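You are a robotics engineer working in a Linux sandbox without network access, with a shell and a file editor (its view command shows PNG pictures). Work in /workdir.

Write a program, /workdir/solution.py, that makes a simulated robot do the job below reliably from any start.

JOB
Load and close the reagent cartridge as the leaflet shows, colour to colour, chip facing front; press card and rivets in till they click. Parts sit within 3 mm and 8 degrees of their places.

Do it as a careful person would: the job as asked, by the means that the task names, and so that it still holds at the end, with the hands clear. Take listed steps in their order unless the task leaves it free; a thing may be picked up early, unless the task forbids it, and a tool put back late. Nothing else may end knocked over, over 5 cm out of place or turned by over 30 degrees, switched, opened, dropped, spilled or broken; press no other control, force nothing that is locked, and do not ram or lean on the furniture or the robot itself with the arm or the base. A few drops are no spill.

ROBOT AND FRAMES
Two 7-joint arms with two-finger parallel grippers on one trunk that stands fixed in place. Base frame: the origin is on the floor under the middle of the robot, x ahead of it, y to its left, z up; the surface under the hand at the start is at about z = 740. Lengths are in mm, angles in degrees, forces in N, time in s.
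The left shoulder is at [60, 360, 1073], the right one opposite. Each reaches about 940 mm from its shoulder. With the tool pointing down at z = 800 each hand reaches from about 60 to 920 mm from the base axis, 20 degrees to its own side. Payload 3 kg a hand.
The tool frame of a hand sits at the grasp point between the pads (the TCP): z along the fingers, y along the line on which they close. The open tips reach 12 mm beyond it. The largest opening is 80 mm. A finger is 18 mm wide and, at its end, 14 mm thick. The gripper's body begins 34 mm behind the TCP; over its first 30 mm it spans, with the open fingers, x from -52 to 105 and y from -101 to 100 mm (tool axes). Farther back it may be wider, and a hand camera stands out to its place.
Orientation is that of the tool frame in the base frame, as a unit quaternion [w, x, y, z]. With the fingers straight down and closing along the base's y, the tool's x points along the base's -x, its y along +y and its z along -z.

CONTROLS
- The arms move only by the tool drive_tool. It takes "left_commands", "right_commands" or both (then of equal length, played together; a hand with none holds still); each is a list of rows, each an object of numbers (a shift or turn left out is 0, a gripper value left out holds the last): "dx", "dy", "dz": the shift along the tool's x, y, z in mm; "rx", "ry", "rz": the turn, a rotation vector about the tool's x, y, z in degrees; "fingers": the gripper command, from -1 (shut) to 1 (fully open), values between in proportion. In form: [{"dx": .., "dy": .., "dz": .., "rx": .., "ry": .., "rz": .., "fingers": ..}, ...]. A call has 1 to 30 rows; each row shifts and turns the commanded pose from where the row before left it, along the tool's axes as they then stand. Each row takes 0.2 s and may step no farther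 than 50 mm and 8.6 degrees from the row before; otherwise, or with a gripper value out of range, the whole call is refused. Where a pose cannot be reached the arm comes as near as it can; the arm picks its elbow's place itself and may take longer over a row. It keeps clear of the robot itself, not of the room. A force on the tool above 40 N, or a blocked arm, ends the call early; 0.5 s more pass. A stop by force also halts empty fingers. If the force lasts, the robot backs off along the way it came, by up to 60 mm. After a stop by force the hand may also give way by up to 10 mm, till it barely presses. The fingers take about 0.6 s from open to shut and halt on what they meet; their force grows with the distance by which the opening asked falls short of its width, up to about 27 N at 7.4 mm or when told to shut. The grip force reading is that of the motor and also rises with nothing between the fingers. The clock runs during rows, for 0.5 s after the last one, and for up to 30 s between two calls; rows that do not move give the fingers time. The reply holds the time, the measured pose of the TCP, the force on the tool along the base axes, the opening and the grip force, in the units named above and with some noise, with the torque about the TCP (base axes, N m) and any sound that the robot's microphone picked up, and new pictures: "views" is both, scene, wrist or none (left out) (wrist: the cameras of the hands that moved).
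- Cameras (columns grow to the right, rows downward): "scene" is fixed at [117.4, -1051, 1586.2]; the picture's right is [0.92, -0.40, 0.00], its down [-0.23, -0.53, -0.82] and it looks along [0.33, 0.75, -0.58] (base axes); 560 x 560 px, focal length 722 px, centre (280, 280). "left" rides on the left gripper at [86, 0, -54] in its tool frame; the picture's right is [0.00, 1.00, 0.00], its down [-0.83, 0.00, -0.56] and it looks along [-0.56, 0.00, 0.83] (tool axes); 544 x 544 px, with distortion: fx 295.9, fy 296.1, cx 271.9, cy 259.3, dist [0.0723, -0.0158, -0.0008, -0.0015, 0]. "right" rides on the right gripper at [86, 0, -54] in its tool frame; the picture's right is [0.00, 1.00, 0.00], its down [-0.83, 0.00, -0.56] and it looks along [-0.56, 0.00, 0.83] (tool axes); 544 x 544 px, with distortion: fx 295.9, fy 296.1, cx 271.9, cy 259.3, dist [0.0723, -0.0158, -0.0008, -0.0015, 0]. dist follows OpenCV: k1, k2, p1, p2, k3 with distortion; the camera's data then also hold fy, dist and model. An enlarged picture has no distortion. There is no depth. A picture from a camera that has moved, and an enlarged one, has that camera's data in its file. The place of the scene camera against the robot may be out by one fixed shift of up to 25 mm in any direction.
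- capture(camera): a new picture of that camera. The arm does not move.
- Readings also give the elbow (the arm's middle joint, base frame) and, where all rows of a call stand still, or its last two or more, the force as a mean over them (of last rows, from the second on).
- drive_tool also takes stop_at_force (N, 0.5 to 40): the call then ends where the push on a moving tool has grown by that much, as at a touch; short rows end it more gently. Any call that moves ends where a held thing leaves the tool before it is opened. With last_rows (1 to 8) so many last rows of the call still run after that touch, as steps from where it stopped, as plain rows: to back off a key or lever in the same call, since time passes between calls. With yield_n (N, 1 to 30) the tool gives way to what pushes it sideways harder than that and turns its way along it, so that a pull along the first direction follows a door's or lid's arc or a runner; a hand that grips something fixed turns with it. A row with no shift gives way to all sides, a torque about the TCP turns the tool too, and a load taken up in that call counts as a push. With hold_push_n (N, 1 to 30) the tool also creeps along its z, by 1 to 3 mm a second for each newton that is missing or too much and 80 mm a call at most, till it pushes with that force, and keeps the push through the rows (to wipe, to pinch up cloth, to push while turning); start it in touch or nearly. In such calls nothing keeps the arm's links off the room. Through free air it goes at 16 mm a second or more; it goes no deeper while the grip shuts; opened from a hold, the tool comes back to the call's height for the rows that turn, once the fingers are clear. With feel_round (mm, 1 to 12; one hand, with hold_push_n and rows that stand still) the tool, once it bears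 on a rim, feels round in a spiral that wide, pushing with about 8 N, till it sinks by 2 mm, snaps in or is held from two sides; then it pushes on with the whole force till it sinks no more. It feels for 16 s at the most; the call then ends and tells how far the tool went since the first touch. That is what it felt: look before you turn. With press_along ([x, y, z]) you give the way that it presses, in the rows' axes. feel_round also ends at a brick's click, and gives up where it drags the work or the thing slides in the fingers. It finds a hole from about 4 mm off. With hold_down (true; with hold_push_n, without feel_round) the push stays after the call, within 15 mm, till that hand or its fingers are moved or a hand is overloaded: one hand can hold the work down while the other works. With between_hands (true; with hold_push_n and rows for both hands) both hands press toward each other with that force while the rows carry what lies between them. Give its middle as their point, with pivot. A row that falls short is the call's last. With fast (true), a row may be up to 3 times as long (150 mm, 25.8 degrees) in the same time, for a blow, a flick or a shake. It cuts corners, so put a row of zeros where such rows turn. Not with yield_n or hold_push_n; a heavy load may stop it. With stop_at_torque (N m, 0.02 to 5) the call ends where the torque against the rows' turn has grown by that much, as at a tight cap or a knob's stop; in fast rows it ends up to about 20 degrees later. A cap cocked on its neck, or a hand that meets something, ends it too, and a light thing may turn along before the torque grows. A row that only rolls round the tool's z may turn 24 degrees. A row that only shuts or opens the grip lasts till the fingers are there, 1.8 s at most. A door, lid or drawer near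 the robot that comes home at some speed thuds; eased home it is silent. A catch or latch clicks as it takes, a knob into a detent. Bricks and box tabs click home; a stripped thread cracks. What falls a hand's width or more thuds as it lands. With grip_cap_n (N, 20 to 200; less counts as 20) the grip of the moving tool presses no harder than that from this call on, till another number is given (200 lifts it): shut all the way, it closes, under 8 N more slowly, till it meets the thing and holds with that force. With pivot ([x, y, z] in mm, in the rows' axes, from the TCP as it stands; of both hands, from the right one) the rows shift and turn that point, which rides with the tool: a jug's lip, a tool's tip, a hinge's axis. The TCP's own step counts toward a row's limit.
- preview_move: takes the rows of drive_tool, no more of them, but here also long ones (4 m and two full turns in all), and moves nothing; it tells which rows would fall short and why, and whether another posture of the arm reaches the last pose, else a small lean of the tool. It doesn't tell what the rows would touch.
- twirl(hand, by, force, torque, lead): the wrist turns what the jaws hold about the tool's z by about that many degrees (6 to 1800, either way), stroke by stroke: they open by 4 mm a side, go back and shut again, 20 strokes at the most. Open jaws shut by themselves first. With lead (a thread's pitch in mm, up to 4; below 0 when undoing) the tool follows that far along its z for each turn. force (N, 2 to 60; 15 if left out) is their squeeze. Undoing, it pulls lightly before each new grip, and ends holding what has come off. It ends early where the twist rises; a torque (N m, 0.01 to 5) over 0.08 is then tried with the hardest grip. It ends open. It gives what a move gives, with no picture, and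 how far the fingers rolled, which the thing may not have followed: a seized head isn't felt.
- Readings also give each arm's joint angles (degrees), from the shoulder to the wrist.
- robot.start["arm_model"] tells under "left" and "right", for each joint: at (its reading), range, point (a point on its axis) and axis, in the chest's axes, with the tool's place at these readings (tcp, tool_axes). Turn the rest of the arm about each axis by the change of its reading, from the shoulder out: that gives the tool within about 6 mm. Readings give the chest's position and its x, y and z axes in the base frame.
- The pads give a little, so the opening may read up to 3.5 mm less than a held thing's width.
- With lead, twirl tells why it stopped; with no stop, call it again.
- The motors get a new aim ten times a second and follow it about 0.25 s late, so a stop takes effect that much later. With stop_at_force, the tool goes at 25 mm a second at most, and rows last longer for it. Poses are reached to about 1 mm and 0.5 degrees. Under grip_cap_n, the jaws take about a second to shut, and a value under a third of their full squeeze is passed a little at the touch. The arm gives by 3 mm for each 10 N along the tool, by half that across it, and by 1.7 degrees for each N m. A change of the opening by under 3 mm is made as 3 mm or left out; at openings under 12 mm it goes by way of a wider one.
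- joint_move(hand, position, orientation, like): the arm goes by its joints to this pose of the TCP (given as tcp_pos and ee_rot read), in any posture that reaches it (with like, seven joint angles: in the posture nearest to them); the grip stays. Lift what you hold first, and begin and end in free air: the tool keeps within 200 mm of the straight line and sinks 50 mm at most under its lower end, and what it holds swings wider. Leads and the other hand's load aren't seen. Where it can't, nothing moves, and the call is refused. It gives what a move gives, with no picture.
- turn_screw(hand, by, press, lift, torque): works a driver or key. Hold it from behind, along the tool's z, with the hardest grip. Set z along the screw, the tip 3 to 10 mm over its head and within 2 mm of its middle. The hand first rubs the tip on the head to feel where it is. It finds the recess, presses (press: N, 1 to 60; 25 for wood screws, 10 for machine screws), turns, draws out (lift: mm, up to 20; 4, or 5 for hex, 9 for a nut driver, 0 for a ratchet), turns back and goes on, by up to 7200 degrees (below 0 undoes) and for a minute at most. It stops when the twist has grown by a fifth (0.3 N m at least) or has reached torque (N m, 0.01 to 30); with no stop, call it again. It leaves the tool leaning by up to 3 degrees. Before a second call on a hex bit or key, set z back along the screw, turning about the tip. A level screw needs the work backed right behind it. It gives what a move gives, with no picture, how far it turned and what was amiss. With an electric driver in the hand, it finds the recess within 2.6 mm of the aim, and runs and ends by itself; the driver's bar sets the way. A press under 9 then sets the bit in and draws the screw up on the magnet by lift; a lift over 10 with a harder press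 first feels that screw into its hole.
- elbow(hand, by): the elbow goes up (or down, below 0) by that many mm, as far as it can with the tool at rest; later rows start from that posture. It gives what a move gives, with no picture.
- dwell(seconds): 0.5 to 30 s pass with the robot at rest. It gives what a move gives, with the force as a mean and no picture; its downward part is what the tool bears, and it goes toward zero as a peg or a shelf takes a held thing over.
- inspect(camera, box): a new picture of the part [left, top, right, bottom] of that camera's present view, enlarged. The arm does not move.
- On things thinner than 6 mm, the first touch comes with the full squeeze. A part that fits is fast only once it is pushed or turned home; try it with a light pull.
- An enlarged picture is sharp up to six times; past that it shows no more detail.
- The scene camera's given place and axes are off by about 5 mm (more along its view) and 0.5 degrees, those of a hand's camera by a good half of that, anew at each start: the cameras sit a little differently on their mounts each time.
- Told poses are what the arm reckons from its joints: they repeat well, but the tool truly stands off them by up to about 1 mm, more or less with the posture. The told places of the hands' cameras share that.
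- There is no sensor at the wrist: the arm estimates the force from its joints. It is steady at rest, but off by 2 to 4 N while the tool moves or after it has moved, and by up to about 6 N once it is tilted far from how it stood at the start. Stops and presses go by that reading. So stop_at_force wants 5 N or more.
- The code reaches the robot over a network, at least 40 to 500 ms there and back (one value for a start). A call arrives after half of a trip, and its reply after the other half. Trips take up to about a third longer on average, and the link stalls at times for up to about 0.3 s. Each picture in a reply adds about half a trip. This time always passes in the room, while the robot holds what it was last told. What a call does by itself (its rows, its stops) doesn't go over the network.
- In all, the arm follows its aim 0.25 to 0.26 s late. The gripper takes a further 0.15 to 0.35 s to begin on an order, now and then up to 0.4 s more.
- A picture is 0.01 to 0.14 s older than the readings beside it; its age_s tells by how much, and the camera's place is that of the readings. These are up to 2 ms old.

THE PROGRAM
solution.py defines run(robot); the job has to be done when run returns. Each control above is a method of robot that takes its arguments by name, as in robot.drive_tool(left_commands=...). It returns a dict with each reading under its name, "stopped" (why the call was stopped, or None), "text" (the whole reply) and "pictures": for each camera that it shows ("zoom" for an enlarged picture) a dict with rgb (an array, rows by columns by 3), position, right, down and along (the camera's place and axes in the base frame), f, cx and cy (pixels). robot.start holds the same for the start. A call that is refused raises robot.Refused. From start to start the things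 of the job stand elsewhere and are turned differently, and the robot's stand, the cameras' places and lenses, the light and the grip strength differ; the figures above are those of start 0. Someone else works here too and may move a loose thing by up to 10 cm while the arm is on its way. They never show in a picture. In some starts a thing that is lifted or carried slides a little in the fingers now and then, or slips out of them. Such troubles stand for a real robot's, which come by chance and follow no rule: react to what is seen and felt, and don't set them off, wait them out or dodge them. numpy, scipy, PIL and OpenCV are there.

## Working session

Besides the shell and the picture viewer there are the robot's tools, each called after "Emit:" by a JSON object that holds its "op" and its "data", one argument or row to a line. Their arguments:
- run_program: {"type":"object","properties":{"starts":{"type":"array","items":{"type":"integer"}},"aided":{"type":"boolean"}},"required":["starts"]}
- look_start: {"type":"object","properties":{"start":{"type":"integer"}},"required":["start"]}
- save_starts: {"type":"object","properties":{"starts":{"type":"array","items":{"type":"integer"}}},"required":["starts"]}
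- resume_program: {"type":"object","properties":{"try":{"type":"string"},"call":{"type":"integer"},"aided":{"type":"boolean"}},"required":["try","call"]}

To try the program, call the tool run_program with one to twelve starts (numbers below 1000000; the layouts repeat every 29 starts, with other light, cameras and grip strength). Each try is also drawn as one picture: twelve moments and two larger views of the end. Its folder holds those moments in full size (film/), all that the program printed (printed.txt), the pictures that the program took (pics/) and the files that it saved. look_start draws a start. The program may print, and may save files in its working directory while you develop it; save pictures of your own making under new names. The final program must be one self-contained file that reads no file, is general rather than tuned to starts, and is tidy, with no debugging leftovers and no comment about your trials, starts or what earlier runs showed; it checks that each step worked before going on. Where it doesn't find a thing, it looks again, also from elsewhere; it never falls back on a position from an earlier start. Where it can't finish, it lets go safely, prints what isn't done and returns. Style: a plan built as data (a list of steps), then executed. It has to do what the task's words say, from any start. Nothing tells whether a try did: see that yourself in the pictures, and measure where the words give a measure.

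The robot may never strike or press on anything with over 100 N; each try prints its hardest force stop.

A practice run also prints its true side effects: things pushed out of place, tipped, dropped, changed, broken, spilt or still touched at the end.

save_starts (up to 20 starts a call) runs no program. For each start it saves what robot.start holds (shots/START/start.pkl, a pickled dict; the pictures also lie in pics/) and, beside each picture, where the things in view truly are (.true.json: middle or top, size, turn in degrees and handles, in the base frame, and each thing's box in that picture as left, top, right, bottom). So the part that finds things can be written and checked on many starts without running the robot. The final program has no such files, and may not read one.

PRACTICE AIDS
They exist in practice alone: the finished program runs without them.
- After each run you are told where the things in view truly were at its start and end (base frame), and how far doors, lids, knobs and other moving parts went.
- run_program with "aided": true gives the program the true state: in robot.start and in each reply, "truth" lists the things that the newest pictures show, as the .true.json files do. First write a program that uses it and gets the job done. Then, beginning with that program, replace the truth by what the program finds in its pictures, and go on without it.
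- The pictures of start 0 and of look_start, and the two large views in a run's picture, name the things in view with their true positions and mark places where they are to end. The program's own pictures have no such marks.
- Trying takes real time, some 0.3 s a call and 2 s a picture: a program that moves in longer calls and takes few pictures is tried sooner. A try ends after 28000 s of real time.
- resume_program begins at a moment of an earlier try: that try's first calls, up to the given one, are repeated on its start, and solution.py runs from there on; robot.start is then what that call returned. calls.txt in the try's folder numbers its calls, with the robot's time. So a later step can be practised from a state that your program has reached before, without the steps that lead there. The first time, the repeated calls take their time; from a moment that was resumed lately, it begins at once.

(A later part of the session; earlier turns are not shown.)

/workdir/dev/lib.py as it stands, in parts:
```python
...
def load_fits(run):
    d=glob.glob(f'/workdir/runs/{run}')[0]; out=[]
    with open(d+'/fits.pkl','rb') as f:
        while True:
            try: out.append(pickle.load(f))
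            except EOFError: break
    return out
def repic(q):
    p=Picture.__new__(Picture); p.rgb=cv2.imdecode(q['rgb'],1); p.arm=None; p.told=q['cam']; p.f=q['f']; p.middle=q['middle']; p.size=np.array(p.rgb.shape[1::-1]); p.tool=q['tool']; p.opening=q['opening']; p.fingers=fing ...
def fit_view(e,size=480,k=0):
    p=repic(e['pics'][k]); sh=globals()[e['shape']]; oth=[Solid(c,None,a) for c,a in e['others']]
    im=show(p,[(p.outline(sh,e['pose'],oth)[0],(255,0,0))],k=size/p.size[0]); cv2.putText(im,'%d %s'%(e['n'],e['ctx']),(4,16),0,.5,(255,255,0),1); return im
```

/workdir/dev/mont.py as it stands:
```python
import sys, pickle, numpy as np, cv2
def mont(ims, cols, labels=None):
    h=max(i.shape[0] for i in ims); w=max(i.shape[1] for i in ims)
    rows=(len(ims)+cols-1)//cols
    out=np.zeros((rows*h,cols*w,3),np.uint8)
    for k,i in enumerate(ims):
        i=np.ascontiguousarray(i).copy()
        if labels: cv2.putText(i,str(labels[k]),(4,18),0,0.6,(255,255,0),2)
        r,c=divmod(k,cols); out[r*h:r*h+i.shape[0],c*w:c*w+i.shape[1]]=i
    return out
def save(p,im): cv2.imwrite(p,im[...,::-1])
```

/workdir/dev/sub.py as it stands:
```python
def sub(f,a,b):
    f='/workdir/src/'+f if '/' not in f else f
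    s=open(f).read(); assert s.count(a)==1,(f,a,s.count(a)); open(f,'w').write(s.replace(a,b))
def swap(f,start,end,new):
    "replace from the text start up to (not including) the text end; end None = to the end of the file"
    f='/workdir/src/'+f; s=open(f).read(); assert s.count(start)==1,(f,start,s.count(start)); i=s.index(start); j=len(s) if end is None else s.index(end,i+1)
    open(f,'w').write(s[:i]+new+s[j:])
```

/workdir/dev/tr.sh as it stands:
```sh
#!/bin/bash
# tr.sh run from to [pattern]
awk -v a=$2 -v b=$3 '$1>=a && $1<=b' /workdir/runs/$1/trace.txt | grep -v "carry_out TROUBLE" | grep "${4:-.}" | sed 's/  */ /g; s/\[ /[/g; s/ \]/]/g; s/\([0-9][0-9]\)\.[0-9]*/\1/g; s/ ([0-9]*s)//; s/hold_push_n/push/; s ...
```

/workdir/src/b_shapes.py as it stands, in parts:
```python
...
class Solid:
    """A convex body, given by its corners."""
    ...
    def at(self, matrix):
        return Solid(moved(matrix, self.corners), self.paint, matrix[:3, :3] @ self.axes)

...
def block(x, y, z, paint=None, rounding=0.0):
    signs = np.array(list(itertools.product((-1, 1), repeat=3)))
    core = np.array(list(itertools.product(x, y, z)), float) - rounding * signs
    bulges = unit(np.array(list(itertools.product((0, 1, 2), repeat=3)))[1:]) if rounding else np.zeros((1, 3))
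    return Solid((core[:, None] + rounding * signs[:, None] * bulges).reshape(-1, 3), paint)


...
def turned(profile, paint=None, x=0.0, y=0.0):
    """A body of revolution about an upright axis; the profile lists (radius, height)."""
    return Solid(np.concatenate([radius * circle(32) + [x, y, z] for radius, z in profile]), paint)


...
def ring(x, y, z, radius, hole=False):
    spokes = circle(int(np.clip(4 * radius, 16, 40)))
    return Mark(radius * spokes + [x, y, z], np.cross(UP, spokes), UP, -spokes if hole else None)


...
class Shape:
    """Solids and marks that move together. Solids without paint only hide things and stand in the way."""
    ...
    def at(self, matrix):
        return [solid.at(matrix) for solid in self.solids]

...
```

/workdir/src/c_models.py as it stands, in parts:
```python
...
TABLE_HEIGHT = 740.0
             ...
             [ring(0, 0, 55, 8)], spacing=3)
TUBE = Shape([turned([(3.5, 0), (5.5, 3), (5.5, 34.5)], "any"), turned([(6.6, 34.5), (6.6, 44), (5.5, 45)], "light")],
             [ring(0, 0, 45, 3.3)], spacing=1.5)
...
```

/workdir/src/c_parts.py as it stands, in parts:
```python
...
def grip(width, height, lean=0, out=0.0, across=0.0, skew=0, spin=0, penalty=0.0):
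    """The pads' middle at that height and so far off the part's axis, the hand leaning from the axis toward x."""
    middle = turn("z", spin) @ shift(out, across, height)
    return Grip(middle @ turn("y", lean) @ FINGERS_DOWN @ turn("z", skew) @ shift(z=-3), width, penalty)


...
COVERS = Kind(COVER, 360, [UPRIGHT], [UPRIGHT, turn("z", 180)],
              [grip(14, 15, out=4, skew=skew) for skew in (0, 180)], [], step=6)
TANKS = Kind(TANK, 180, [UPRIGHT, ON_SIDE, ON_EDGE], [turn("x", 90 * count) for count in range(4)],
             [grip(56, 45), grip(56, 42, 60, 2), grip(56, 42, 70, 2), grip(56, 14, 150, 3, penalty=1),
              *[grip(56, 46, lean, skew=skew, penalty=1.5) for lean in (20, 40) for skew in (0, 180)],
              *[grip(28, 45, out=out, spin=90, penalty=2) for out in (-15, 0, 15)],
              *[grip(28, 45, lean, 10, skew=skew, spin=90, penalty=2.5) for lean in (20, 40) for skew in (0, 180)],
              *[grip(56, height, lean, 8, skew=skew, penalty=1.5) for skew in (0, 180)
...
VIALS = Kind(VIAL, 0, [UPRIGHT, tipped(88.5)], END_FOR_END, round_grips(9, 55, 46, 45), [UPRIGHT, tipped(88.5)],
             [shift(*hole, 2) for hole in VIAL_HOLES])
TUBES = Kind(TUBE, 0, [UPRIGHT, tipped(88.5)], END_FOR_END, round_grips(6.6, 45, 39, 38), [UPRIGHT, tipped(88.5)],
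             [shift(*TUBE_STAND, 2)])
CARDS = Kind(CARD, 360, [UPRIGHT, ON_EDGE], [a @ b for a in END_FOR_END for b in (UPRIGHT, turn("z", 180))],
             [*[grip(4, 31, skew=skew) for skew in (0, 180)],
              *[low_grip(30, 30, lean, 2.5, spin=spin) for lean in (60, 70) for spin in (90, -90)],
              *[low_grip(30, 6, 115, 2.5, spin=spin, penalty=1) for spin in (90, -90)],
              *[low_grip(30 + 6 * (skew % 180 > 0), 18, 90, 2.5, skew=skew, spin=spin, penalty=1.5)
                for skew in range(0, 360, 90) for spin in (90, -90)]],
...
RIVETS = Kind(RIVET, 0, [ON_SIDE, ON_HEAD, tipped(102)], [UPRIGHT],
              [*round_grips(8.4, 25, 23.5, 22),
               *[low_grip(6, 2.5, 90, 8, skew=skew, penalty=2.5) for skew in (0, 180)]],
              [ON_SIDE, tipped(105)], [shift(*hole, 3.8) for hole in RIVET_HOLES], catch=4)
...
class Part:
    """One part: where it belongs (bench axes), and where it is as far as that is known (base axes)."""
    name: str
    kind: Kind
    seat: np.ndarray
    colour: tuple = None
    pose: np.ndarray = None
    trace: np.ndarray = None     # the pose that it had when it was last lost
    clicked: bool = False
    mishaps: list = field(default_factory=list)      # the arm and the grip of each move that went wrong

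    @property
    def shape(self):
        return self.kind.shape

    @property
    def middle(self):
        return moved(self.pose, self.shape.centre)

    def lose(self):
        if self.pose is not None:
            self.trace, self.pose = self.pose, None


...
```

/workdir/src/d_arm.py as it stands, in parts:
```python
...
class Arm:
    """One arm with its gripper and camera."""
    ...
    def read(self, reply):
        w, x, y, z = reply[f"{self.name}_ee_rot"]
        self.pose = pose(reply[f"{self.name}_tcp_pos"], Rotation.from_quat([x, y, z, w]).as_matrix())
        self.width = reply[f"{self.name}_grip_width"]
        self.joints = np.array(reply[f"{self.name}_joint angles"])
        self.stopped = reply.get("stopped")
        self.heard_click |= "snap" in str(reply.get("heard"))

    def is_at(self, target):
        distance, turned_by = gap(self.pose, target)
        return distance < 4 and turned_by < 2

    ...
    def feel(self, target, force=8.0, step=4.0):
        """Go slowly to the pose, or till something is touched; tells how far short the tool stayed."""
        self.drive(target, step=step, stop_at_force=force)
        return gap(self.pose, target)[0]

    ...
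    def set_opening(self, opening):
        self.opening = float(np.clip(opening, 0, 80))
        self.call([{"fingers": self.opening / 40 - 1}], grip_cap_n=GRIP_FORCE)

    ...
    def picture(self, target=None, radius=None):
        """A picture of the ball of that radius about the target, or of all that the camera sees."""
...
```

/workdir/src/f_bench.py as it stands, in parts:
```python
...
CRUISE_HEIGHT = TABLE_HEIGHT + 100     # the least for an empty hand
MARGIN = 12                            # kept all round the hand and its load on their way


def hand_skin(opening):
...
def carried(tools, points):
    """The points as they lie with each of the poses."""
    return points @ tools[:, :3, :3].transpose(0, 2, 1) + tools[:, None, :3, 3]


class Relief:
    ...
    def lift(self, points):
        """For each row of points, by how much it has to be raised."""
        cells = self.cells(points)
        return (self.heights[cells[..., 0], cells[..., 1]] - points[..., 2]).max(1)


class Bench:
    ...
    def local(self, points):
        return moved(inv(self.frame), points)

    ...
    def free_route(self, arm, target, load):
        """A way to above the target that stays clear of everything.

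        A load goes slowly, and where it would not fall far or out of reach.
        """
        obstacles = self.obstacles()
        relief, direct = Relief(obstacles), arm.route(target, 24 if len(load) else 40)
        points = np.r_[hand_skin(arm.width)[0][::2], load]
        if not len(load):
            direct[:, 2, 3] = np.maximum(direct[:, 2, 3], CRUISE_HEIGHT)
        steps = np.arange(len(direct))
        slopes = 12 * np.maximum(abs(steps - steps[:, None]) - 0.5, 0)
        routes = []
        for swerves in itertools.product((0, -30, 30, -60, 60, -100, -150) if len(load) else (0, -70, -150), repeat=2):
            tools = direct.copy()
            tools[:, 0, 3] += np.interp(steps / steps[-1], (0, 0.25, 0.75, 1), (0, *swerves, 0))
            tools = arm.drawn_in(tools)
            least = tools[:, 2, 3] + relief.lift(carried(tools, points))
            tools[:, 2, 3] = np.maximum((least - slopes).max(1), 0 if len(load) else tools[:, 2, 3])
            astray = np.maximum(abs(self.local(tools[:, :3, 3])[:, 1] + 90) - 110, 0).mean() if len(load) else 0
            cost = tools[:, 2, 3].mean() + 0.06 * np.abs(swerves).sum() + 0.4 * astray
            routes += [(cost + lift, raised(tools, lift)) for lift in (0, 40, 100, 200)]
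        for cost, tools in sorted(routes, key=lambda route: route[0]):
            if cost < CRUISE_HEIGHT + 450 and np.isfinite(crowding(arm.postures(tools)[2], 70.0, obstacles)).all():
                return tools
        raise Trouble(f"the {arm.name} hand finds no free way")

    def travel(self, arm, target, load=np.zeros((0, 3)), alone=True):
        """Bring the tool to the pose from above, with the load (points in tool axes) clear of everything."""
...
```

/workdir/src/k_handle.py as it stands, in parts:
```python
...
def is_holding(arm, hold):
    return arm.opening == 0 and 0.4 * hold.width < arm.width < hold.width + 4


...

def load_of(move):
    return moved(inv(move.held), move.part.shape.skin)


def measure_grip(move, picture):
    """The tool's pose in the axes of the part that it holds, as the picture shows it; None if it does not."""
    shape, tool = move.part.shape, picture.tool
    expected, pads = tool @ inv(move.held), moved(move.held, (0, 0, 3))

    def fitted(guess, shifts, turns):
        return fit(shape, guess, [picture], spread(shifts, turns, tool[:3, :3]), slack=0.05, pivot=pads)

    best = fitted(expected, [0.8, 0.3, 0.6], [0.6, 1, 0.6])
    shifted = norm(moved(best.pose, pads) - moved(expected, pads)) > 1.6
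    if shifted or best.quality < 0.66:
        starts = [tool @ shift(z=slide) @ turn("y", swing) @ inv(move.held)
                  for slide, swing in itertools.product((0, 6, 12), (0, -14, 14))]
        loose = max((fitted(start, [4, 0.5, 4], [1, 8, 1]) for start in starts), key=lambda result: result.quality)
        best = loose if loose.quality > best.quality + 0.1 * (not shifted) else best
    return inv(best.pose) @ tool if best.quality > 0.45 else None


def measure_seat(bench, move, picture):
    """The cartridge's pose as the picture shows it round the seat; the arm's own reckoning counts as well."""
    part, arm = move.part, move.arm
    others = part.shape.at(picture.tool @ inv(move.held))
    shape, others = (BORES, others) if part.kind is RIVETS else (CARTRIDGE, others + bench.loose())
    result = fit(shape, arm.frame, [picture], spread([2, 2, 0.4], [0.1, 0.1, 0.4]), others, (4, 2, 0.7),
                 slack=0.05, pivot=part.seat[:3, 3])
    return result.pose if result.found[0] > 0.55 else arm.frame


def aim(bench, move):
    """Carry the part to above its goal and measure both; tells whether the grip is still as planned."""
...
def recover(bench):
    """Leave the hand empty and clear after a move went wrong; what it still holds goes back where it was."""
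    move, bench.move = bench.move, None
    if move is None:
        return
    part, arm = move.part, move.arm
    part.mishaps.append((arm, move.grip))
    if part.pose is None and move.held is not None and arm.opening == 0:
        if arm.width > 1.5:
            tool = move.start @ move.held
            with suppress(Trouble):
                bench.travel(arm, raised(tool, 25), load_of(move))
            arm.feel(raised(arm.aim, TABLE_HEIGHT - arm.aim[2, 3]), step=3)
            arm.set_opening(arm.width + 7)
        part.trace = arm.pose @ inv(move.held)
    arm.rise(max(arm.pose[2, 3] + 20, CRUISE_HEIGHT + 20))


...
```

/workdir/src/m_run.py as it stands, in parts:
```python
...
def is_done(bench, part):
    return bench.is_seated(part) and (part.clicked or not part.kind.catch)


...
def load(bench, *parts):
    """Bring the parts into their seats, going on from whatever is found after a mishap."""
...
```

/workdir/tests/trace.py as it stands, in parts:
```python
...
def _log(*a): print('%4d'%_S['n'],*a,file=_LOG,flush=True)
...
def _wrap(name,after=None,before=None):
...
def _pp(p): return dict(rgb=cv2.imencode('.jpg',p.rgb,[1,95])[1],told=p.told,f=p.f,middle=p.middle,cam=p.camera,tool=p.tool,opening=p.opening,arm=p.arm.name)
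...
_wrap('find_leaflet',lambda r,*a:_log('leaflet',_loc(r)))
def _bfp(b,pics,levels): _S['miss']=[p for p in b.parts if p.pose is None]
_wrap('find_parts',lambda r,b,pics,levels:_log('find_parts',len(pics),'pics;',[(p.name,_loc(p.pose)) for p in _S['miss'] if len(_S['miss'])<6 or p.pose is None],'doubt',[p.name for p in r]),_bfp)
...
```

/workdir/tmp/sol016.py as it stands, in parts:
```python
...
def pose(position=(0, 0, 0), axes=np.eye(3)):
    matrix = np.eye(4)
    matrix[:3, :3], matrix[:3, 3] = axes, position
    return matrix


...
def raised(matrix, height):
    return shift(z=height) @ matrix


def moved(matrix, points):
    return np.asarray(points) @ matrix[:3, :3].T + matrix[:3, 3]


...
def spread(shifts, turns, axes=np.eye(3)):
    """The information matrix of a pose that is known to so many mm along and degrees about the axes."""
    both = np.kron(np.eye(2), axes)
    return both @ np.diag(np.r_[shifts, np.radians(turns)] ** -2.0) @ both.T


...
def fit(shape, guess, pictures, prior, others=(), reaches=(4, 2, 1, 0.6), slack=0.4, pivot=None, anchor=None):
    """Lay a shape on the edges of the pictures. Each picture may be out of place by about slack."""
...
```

```bash
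cd /workdir && cat > tmp/e.py <<'E'
exec(open('/workdir/dev/sub.py').read())
sub('f_bench.py','''            least = tools[:, 2, 3] + relief.lift(carried(tools, points))
            tools[:, 2, 3] = np.maximum((least - slopes).max(1), 0 if len(load) else tools[:, 2, 3])
''','''            lifts = relief.lift(carried(tools, points))
            lifts[kept] = np.maximum(lifts[kept], 0)
            tools[:, 2, 3] = (tools[:, 2, 3] + lifts - slopes).max(1)
''')
sub('f_bench.py','''        slopes = 12 *''','''        kept = [0, -1] if len(load) else steps
        slopes = 12 *''')
E
python3 tmp/e.py; grep -h "   grip " runs/023_*/trace.txt runs/016_*/trace.txt | python3 -c "
import sys,re
n=0
for l in sys.stdin:
    v=[float(x) for x in re.findall(r'-?\d+\.\d*',' '.join(re.findall(r'\[(.*?)\]',l)))]
    n+=1
    if 'NONE' in l or max(map(abs,v[:3]))>2 or max(map(abs,v[3:]))>3.5: print(re.sub(' +',' ',l)[:75].rstrip())
print(n)"; cat dev/build.py
```

```text
 117 grip tank [-1.5 0. 2.7] [-0. 12.7 0. ] q 0.57 0.58 0.42 0.63 0.14 0.29
 358 grip rivet [ 0.4 0. -1.5] [-0. -4.5 -0.1] q 0.56 0.73 0.66 0.53 0.43 0
 120 grip tank [-3.7 0.1 6.3] [-0. 14. 0.2] q 0.30 0.54 0.36 0.54 0.09 0.22
 159 grip tank NONE [0. 0. 0.] [0. 0. 0.] q 0.42 0.50 0.32 0.29 0.46 0.38 0
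 161 grip tank NONE [0. 0. 0.] [0. 0. 0.] q 0.39 0.48 0.30 0.32 0.45 0.37 0
 117 grip tank [ 0.4 0.1 15. ] [ 0.2 -0.9 -0. ] q 0.15 0.26 0.25 0.28 0.39
 206 grip tank [-1. -0. 6.] [0.1 0.2 0. ] q 0.23 0.39 0.33 0.37 0.58 0.41 0
 263 grip vial [-0.4 0. 10.7] [-0.2 -0.4 0. ] q 0.35 0.41 0.37 0.35 0.80 0.
 156 grip tank NONE [0. 0. 0.] [0. 0. 0.] q 0.42 0.47 0.36 0.30 0.45 0.37 0
 355 grip card NONE [0. 0. 0.] [0. 0. 0.] q 0.39 0.45 0.46 0.40 0.43 0.46 0
 357 grip card NONE [0. 0. 0.] [0. 0. 0.] q 0.41 0.50 0.46 0.38 0.37 0.43 0
 359 grip card NONE [0. 0. 0.] [0. 0. 0.] q 0.40 0.44 0.44 0.36 0.34 0.45 0
 399 grip tube [-1.2 0.1 -2.9] [-0. 14.4 0. ] q 0.47 0.56 0.43 0.73 0.43 0.
 425 grip tube NONE [0. 0. 0.] [0. 0. 0.] q 0.40 0.49 0.45 0.43 0.46 0.38 0
 427 grip tube [-1.8 -0.1 -2.9] [1.2 6.9 0. ] q 0.43 0.49 0.43 0.69 0.45 0.
 453 grip tube [-0.7 0.2 -2.6] [-1.5 1.1 0. ] q 0.45 0.62 0.46 0.34 0.49 0.
 481 grip tube [-1.5 0.1 -2.9] [-0.1 -1. 0. ] q 0.42 0.69 0.60 0.32 0.49 0.
 489 grip tube [ 0.3 0.1 -0.2] [-0.8 -5.6 -0.1] q 0.59 0.77 0.76 0.46 0.39
 553 grip tube [-1.7 0.4 -2.9] [-0.6 -8.2 -0. ] q 0.37 0.52 0.53 0.43 0.45
 555 grip tube [ 0.9 -0.1 -0.6] [-1. 14.7 -0. ] q 0.57 0.64 0.49 0.69 0.49
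 581 grip tube [-1.7 -0.1 -2.8] [ 0.9 6.8 -0. ] q 0.50 0.51 0.48 0.71 0.51
 590 grip tube [ 1.2 0.1 -0.6] [-0.1 5.8 0. ] q 0.58 0.80 0.56 0.80 0.59 0.
 101 grip tank [-0.6 0.1 3.3] [-0.8 -1.9 0.1] q 0.50 0.87 0.54 0.30 0.87 0.
 136 grip tank [-3.3 0.1 5.4] [ 0.2 -5.1 -0.1] q 0.48 0.57 0.53 0.45 0.63 0
 157 grip tank [-5.5 -0. 6.9] [-0.5 9.4 0.1] q 0.41 0.53 0.34 0.35 0.63 0.1
298
"build.py [tail.py]: concatenate src (and a dev tail) into solution.py"
import sys,glob
src=''.join(open(f).read() for f in sorted(glob.glob('/workdir/src/*.py')))
for t in sys.argv[1:]: src+='\n\n'+open(t).read()
open('/workdir/solution.py','w').write(src); compile(src,'s','exec'); print(len(src.splitlines()),'lines')
```

```bash
cd /workdir && grep "   grip .*NONE\|grip tube \[-1\|grip tank.* 1[24]\.[0-9]* " runs/023_*/trace.txt runs/016_*/trace.txt | awk '{print $1,$2,$4}' | sed 's/runs.//; s/.trace.txt//' | tr '\n' ';'; cat dev/fv.py
```

```text
023_start1: 117 tank;023_start14: 120 tank;023_start14: 159 tank;023_start14: 161 tank;023_start8: 156 tank;016_start1: 355 card;016_start1: 357 card;016_start1: 359 card;016_start1: 425 tube;"fv.py run n[:ctx] ... -> tmp/a.png"
exec(open('/workdir/dev/lib.py').read())
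F=load_fits(sys.argv[1]); ims=[]
for a in sys.argv[2:]:
    n,_,c=a.partition(':'); ims.append(fit_view([e for e in F if e['n']==int(n) and c in e['ctx']][0],int(os.environ.get('SZ',440))))
C=min(4,len(ims)); ims+=[0*ims[0]]*(-len(ims)%C)
cv2.imwrite('/workdir/tmp/a.png',np.vstack([np.hstack(ims[i:i+C]) for i in range(0,len(ims),C)])[...,::-1])
```

```bash
cd /workdir && cat > tmp/t.py <<'E'
exec(open('/workdir/dev/lib.py').read())
ims=[]
for r,n in (('023_start1',117),('023_start14',120),('023_start14',159),('023_start8',156),('016_start1',355),('016_start1',399),('016_start1',425),('016_start1',453)):
    e=[e for e in load_fits(r) if e['n']==n and e['ctx']=='measure_grip']
    ims.append(fit_view(e[0],380) if e else np.zeros((380,380,3),'u1'))
save('/workdir/tmp/a.png',np.vstack([np.hstack(ims[:4]),np.hstack(ims[4:])]))
E
OMP_NUM_THREADS=1 python3 tmp/t.py; bash dev/tr.sh 023_start14 150 200 "MOVE\|grip\|replan\|lower\|misfit" | cut -c1-110
```

```text
 150 MOVE cream tank left c0.9 grip 0 tilt 0 0 from [-222 2.7 0.2] t0.3 SEAT
 159 grip tank NONE [0. 0. 0.] [0. 0. 0.] q 0.42 0.50 0.32 0.29 0.46 0.38 0.27 0.32 0.36 0.34
 159 replan c0.0 SEAT
 161 grip tank NONE [0. 0. 0.] [0. 0. 0.] q 0.39 0.48 0.30 0.32 0.45 0.37 0.27 0.26 0.34 0.34
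 161 replan c0.0 SEAT
 163 grip tank [-0.9 -0.4 1.1] [-0.3 1.4 0.1] q 0.43 0.54 0.31 0.32 0.48 0.37 0.27 0.30 0.32 0.32
 165 lower True err [0.5 -0.1 0.5] w 51
 169 misfit [0.3 -0.9 1.]
 169 MOVE teal tank left c4.9 grip 3 tilt 19 70 from [-362 -35 6.] t89 to [-280 20 -0.3] t0.0
 179 grip tank [-1.1 0. 1.9] [-0.3 -1.4 -0.2] q 0.63 0.84 0.53 0.53 0.70 0.43 0.62 0.27 0.24 0.15
 181 lower True err [0.7 -0.4 0.4] w 56
 188 MOVE teal tank left c0.9 grip 0 tilt 0 0 from [-280 19 0.2] t0.3 SEAT
 197 grip tank [-0.4 0. 1.1] [-0.1 0. -0.2] q 0.72
 199 lower True err [-0. -0.4 1.1] w 56
```

View /workdir/tmp/a.png

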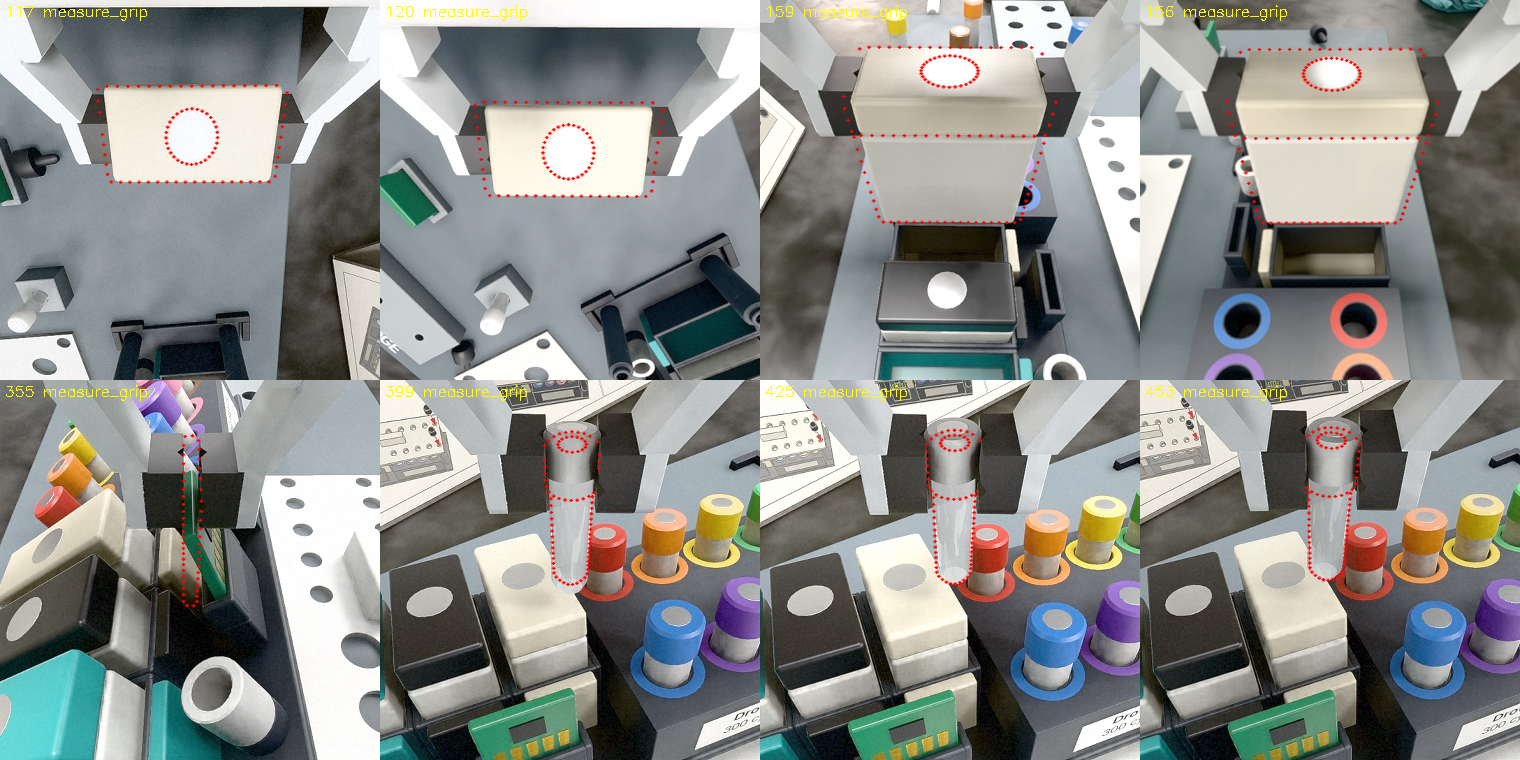

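```bash
cd /workdir && python3 - <<'E'
import json,glob,collections
S=collections.defaultdict(collections.Counter)
for f in glob.glob('/workdir/shots/*/pics/*.true.json'):
    d=json.load(open(f)); d=d.get('things',d) if isinstance(d,dict) else d
    for t in d:
        if 'size' in t: S[t['name'] if 'vial' not in t['name'] else 'vial'][tuple(t['size'])]+=1
for k in S: print(k,S[k].most_common(4))
E
cat > tmp/t.py <<'E'
exec(open('/workdir/dev/lib.py').read())
ims=[]
for r in ('023_start1','023_start4','023_start8'):
    F=load_fits(r)
    e=[e for e in F if e['shape']=='TUBE' and e['ctx']=='measure_grip'][0]; ims.append(fit_view(e,900)[60:560,300:600])
e=[e for e in F if e['shape']=='TUBE' and e['ctx']=='spot_check'][0]; ims.append(fit_view(e,800)[150:650,250:550])
save('/workdir/tmp/a.png',np.hstack(ims))
E
OMP_NUM_THREADS=1 python3 tmp/t.py; grep -h "grip tube" runs/023_*/trace.txt | sed 's/  */ /g' | cut -c1-70;  grep -h -A6 "MOVE [a-z]* tank.*SEAT" runs/023_*/trace.txt | grep "MOVE\|lower True" | awk '/MOVE/{n=$3} /lower/{print n,$NF}' | sort | awk '{a[$1]=a[$1]" "$2} END{for(k in a) print k,a[k]}'
```

```text
vial [((18.0, 18.0, 55.0), 696)]
teal buffer tank [((28.0, 56.0, 55.0), 87)]
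black buffer tank [((28.0, 56.0, 55.0), 87)]
cream buffer tank [((28.0, 56.0, 55.0), 87)]
white pooled library tube [((13.0, 13.0, 45.0), 87)]
cartridge cover [((260.0, 100.0, 24.0), 87)]
green chip card [((30.0, 4.0, 36.0), 87)]
push rivet [((17.0, 17.0, 25.0), 174)]
 293 grip tube [ 0.3 -0. 0. ] [0.2 0.3 0. ] q 0.68
 273 grip tube [0.4 0.2 0.2] [-0.5 0.3 -0. ] q 0.69
 371 grip tube [ 0.6 -0. 0.4] [ 0. 0.3 -0. ] q 0.73
 275 grip tube [ 0. -0.1 -0.1] [ 0.3 0.3 -0. ] q 0.75
 326 grip tube [ 0.2 -0.1 -0.1] [ 0.3 0.6 -0. ] q 0.71
 331 grip tube [-0.2 0. -0.5] [ 0. 0.4 -0. ] q 0.67
 314 grip tube [-0.4 -0.1 -0.3] [0.4 0.2 0. ] q 0.71
 333 grip tube [0.2 0.2 0.3] [-0.6 0.1 -0. ] q 0.70
cream  51.3 51.5 51.5 51.7 51.9 52.0 52.1 52.4
black  55.9 55.9 56.0 56.0 56.0 56.1 56.1
teal  55.9 55.9 56.0 56.0 56.0 56.0 56.0 56.1 56.1 56.1
```

View /workdir/tmp/a.png

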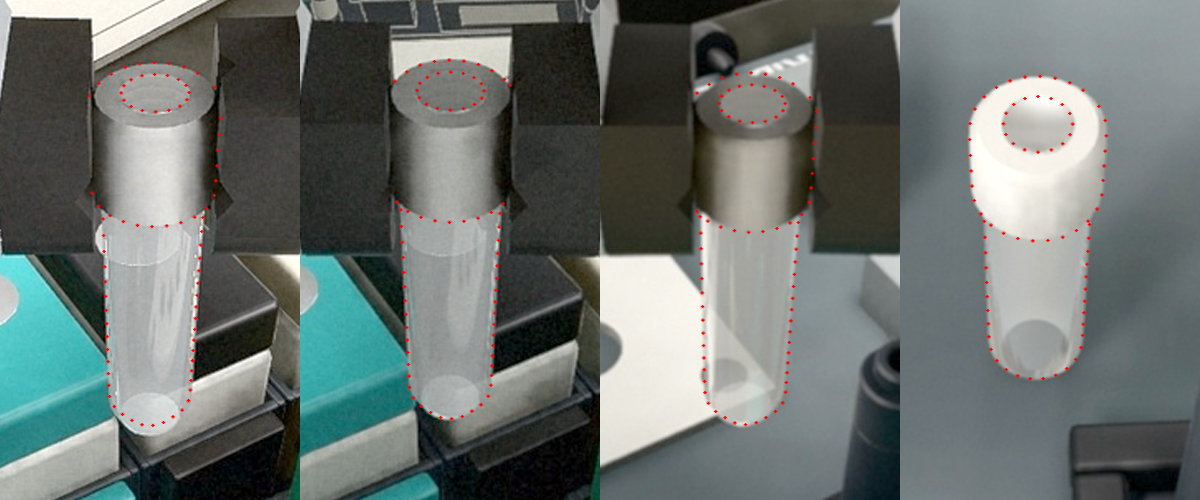

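```bash
cd /workdir && cat > tmp/t.py <<'E'
exec(open('/workdir/dev/lib.py').read())
import re
ims=[]
def tank(h): return Shape([block((-14,14),(-h,h),(0,43),"light",1.5),block((-14,14),(-h,h),(43,55),"any",1.5)],[ring(0,0,55,8)],spacing=3)
for r in ('023_start14','023_start8','023_start1','023_start4'):
    F=load_fits(r); mv=[(int(l.split()[0]),l.split()[2]) for l in open(f'/workdir/runs/{r}/trace.txt') if 'MOVE' in l]; o=[]
    for e in F:
        if e['shape']!='TANK': continue
        name=[m[1] for m in mv if m[0]<e['n']][-1]
        if name!='cream': continue
        p=repic(e['pics'][0]); oth=[Solid(c,None,a) for c,a in e['others']]; hs=np.arange(25,29.1,.25)
        q=[fit(tank(h),e['pose'],[p],spread([2,2,.3],[1,1,1]),oth,(2,1,.6),slack=.05).found[0] for h in hs]
        o.append('%d%s %.1f(%.2f)'%(e['n'],e['ctx'][0],2*hs[np.argmax(q)],max(q)))
        if r[-2:]=='14' and e['n']>150 and e['ctx'][0]=='s': ims.append(fit_view(e,420))
    print(r,*o)
save('/workdir/tmp/a.png',np.hstack(ims))
E
OMP_NUM_THREADS=1 python3 tmp/t.py
```

```text
023_start14 95s 55.5(0.92) 101m 51.5(0.97) 113s 55.5(0.89) 120m 50.5(0.54) 122m 53.0(0.74) 129m 53.5(0.75) 138m 53.5(0.78) 153s 55.5(0.87) 159m 51.0(0.75) 161m 51.0(0.71) 163m 51.5(0.77) 169s 56.0(0.89)
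023_start8 150s 56.0(0.94) 156m 51.0(0.73) 158m 50.5(0.75) 164s 56.0(0.95)
023_start1 110s 56.5(0.95) 117m 52.5(0.81) 119m 52.5(0.77) 130s 56.0(0.88) 136m 52.0(0.75) 142s 56.0(0.92)
023_start4 135s 56.0(0.91) 141m 52.0(0.83) 147s 56.5(0.91)
```

View /workdir/tmp/a.png

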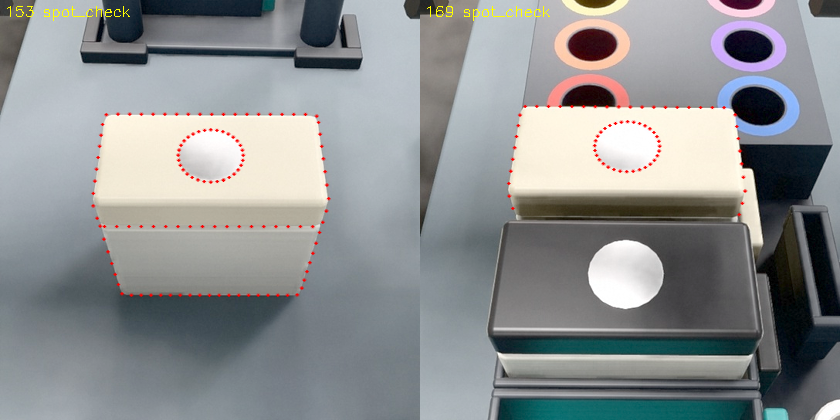

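```bash
cd /workdir && cat > tmp/e.py <<'E'
exec(open('/workdir/dev/sub.py').read())
sub('c_models.py','turned([(3.5, 0), (5.5, 3), (5.5, 34.5)], "any"), turned([(6.6, 34.5), (6.6, 44), (5.5, 45)], "light")','turned([(4, 0), (5.5, 2.5), (5.5, 34.5)], "any"), turned([(6.6, 34.5), (6.6, 44), (6, 45)], "light")')
sub('k_handle.py','''    expected, pads = tool @ inv(move.held), moved(move.held, (0, 0, 3))
''','''    expected, pads = tool @ inv(move.held), moved(move.held, (0, 0, 3))
    if picture.opening < move.grip.width - 2:
        squash = move.held @ np.diag([1, max(picture.opening / move.grip.width, 0.85), 1, 1]) @ inv(move.held)
        shape = Shape(shape.at(squash), shape.marks, shape.spacing)
''')
sub('k_handle.py','''def load_of(move):
    return moved(inv(move.held), move.part.shape.skin)
''','''def load_of(move):
    """Points on the held part, in tool axes."""
    return moved(inv(move.held), move.part.shape.skin)
''')
sub('f_bench.py','lifts = relief.lift(carried(tools, points))','lifts = relief.lift(carried(tools, points)) + SLIDE')
sub('f_bench.py','''on their way
''','''on their way
SLIDE = 6                              # kept below them as well, since a load may slide in the fingers
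''')
sub('k_handle.py','''        if arm.width > 1.5:
            tool = move.start @ move.held
            with suppress(Trouble):
                bench.travel(arm, raised(tool, 25), load_of(move))
            arm.feel(raised(arm.aim, TABLE_HEIGHT - arm.aim[2, 3]), step=3)
            arm.set_opening(arm.width + 7)
''','''        with suppress(Trouble):
            if arm.is_loaded:
                bench.travel(arm, raised(move.start @ move.held, 25), load_of(move))
        if arm.is_loaded:
            arm.feel(raised(arm.aim, TABLE_HEIGHT - arm.aim[2, 3]), step=3)
        arm.set_opening(arm.width + 7)
''')
sub('d_arm.py','''    def is_at(self, target):''','''    @property
    def is_loaded(self):
        return self.opening == 0 and self.width > 1.5 and "left the tool" not in str(self.stopped)

    def is_at(self, target):''')
sub('k_handle.py','return arm.opening == 0 and 0.4 * hold.width','return arm.is_loaded and 0.4 * hold.width')
sub('/workdir/tests/trace.py',"""                return r
            return call""","""                if 'out of reach' in r.get('text',''): _log('   SHORT',_S['ctx'][-1:],[l for l in r['text'].split('\\n') if 'out of reach' in l][0].split('(')[-1][:90],r[('left' if 'left_commands' in kw else 'right')+'_joint angles'])
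                if r.get('truth'):
                    tr=r['truth']; tr=tr.get('things',tr) if isinstance(tr,dict) else tr
                    _S.setdefault('truth',[]).append((_S['n'],[(t['name'],t['centre']) for t in tr if 'centre' in t]))
                return r
            return call""")
sub('/workdir/tests/trace.py',"""def _bfp(b,pics,levels): _S['miss']=[p for p in b.parts if p.pose is None]""","""_FINDS=open('finds.pkl','wb')
def _bfp(b,pics,levels):
    _S['miss']=[p for p in b.parts if p.pose is None]
    if len(pics)<14 or len(_S['miss'])>12: _pk.dump(dict(n=_S['n'],pics=[_pp(p) for p in pics],levels=levels,frame=b.frame,board=b.board,leaflet=b.leaflet,parts=[(p.pose,p.trace) for p in b.parts],truth=_S.get('truth',[])[-len(pics):]),_FINDS); _FINDS.flush()
def _bnm(b,parts): _pk.dump(dict(n=_S['n'],plan=[p.name for p in parts],frame=b.frame,board=b.board,leaflet=b.leaflet,hands=[a.name for a in b.hands],parts=[(p.pose,p.trace) for p in b.parts]),_FINDS); _FINDS.flush()
_wrap('next_move',None,_bnm)""")
E
python3 tmp/e.py; cat > tests/drops.py <<'E'
# dev tail (after trace.py): drops parts on purpose, goes on after failed steps
_RATE={CARDS:.9,TUBES:.6,COVERS:.7,TANKS:.35,VIALS:.15,RIVETS:.3}; _D={'armed':False,'count':{},'rng':None}
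_call=Arm.call
def _dcall(s,rows,**o):
    b=_S['b']
    if _D['armed'] and _S['ctx'][-1:]==['aim'] and s is b.move.arm:
        _D['armed']=False; r=_D['rng']; k=min(int(min(r.uniform(0,1),r.uniform(0,1.3))*(len(rows)-2)),len(rows)-3)
        _call(s,rows[:k]+[dict(x,fingers=min((s.width+7)/40-1,1.)) for x in rows[k:k+3]],**o)
        _log('DROP',b.move.part.name,'%d/%d'%(k,len(rows)),b.local(moved(s.pose@inv(b.move.held),b.move.part.shape.centre)))
        s.aim=s.pose; s.stopped='stopped: the held thing left the tool'
    else: _call(s,rows,**o)
Arm.call=_dcall
def _arm_drop(r,b,m):
    if _D['rng'] is None: _D['rng']=np.random.default_rng(int(abs(b.frame[1,3])*1000))
    n=_D['count'].get(m.part.name,0); _D['count'][m.part.name]=n+1
    _D['armed']=_D['rng'].random()<_RATE[m.part.kind]*(1 if n==0 else .1)
_wrap('pick',_arm_drop)
_BAD=[]
def _soft(f):
    def g(b,*ps):
        ps=[p for p in ps if p not in _BAD]
        try: f(b,*ps)
        except Trouble as e:
            if not ps: raise
            print('FAILED',e); _log('FAILED',e); _BAD.extend(p for p in ps if not is_done(b,p))
    return g
PLAN=[(t,_soft(a),n) for t,a,n in PLAN]
E
python3 dev/build.py tests/trace.py tests/drops.py; cp -r src tmp/src_mc; (OMP_NUM_THREADS=1 OPENBLAS_NUM_THREADS=1 timeout 400 python3 dev/mc.py 0 1 0.25 0 20 2>&1 | tail -5); cat > dev/mcv.py <<'E'
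import pickle,collections,sys
R=pickle.load(open('/workdir/tmp/mc.pkl','rb')); D=[r for r in R if r[0]=='drop']
print('routes',sum(r[0]=='route' for r in R),'with IK-bad poses',sum(r[0]=='route' and r[5]>0 for r in R),collections.Counter(r[1:] for r in R if r[0]=='BASE'))
for k in ('tank','vial','card','tube','cover','rivet'):
    d=[r for r in D if k in r[2]]; print(k,len(d),'fail',sum(r[3]!='ok' for r in d),collections.Counter(r[4] for r in d if r[3]=='ok').most_common(5))
for i,r in enumerate(D):
    if r[3]!='ok' and (len(sys.argv)<2 or sys.argv[1] in r[2]): print(i,r[1],r[2].split()[-1],r[3][:7],*r[4:8])
E
python3 dev/mcv.py
```

```text
2126 lines
routes 40 with IK-bad poses 0 Counter()
tank 2 fail 0 [('S', 2)]
vial 6 fail 0 [('S', 2), ('ohhS', 2), ('dhhS', 1), ('hhS', 1)]
card 2 fail 0 [('SS', 1), ('ohS', 1)]
tube 1 fail 0 [('dS', 1)]
cover 0 fail 0 []
rivet 1 fail 0 [('hS', 1)]
```

```bash
cd /workdir && (OMP_NUM_THREADS=1 OPENBLAS_NUM_THREADS=1 nohup nice python3 dev/mc.py 0 4 0.4 > tmp/mc.log 2>&1 &)
```

```text
(no output)
```

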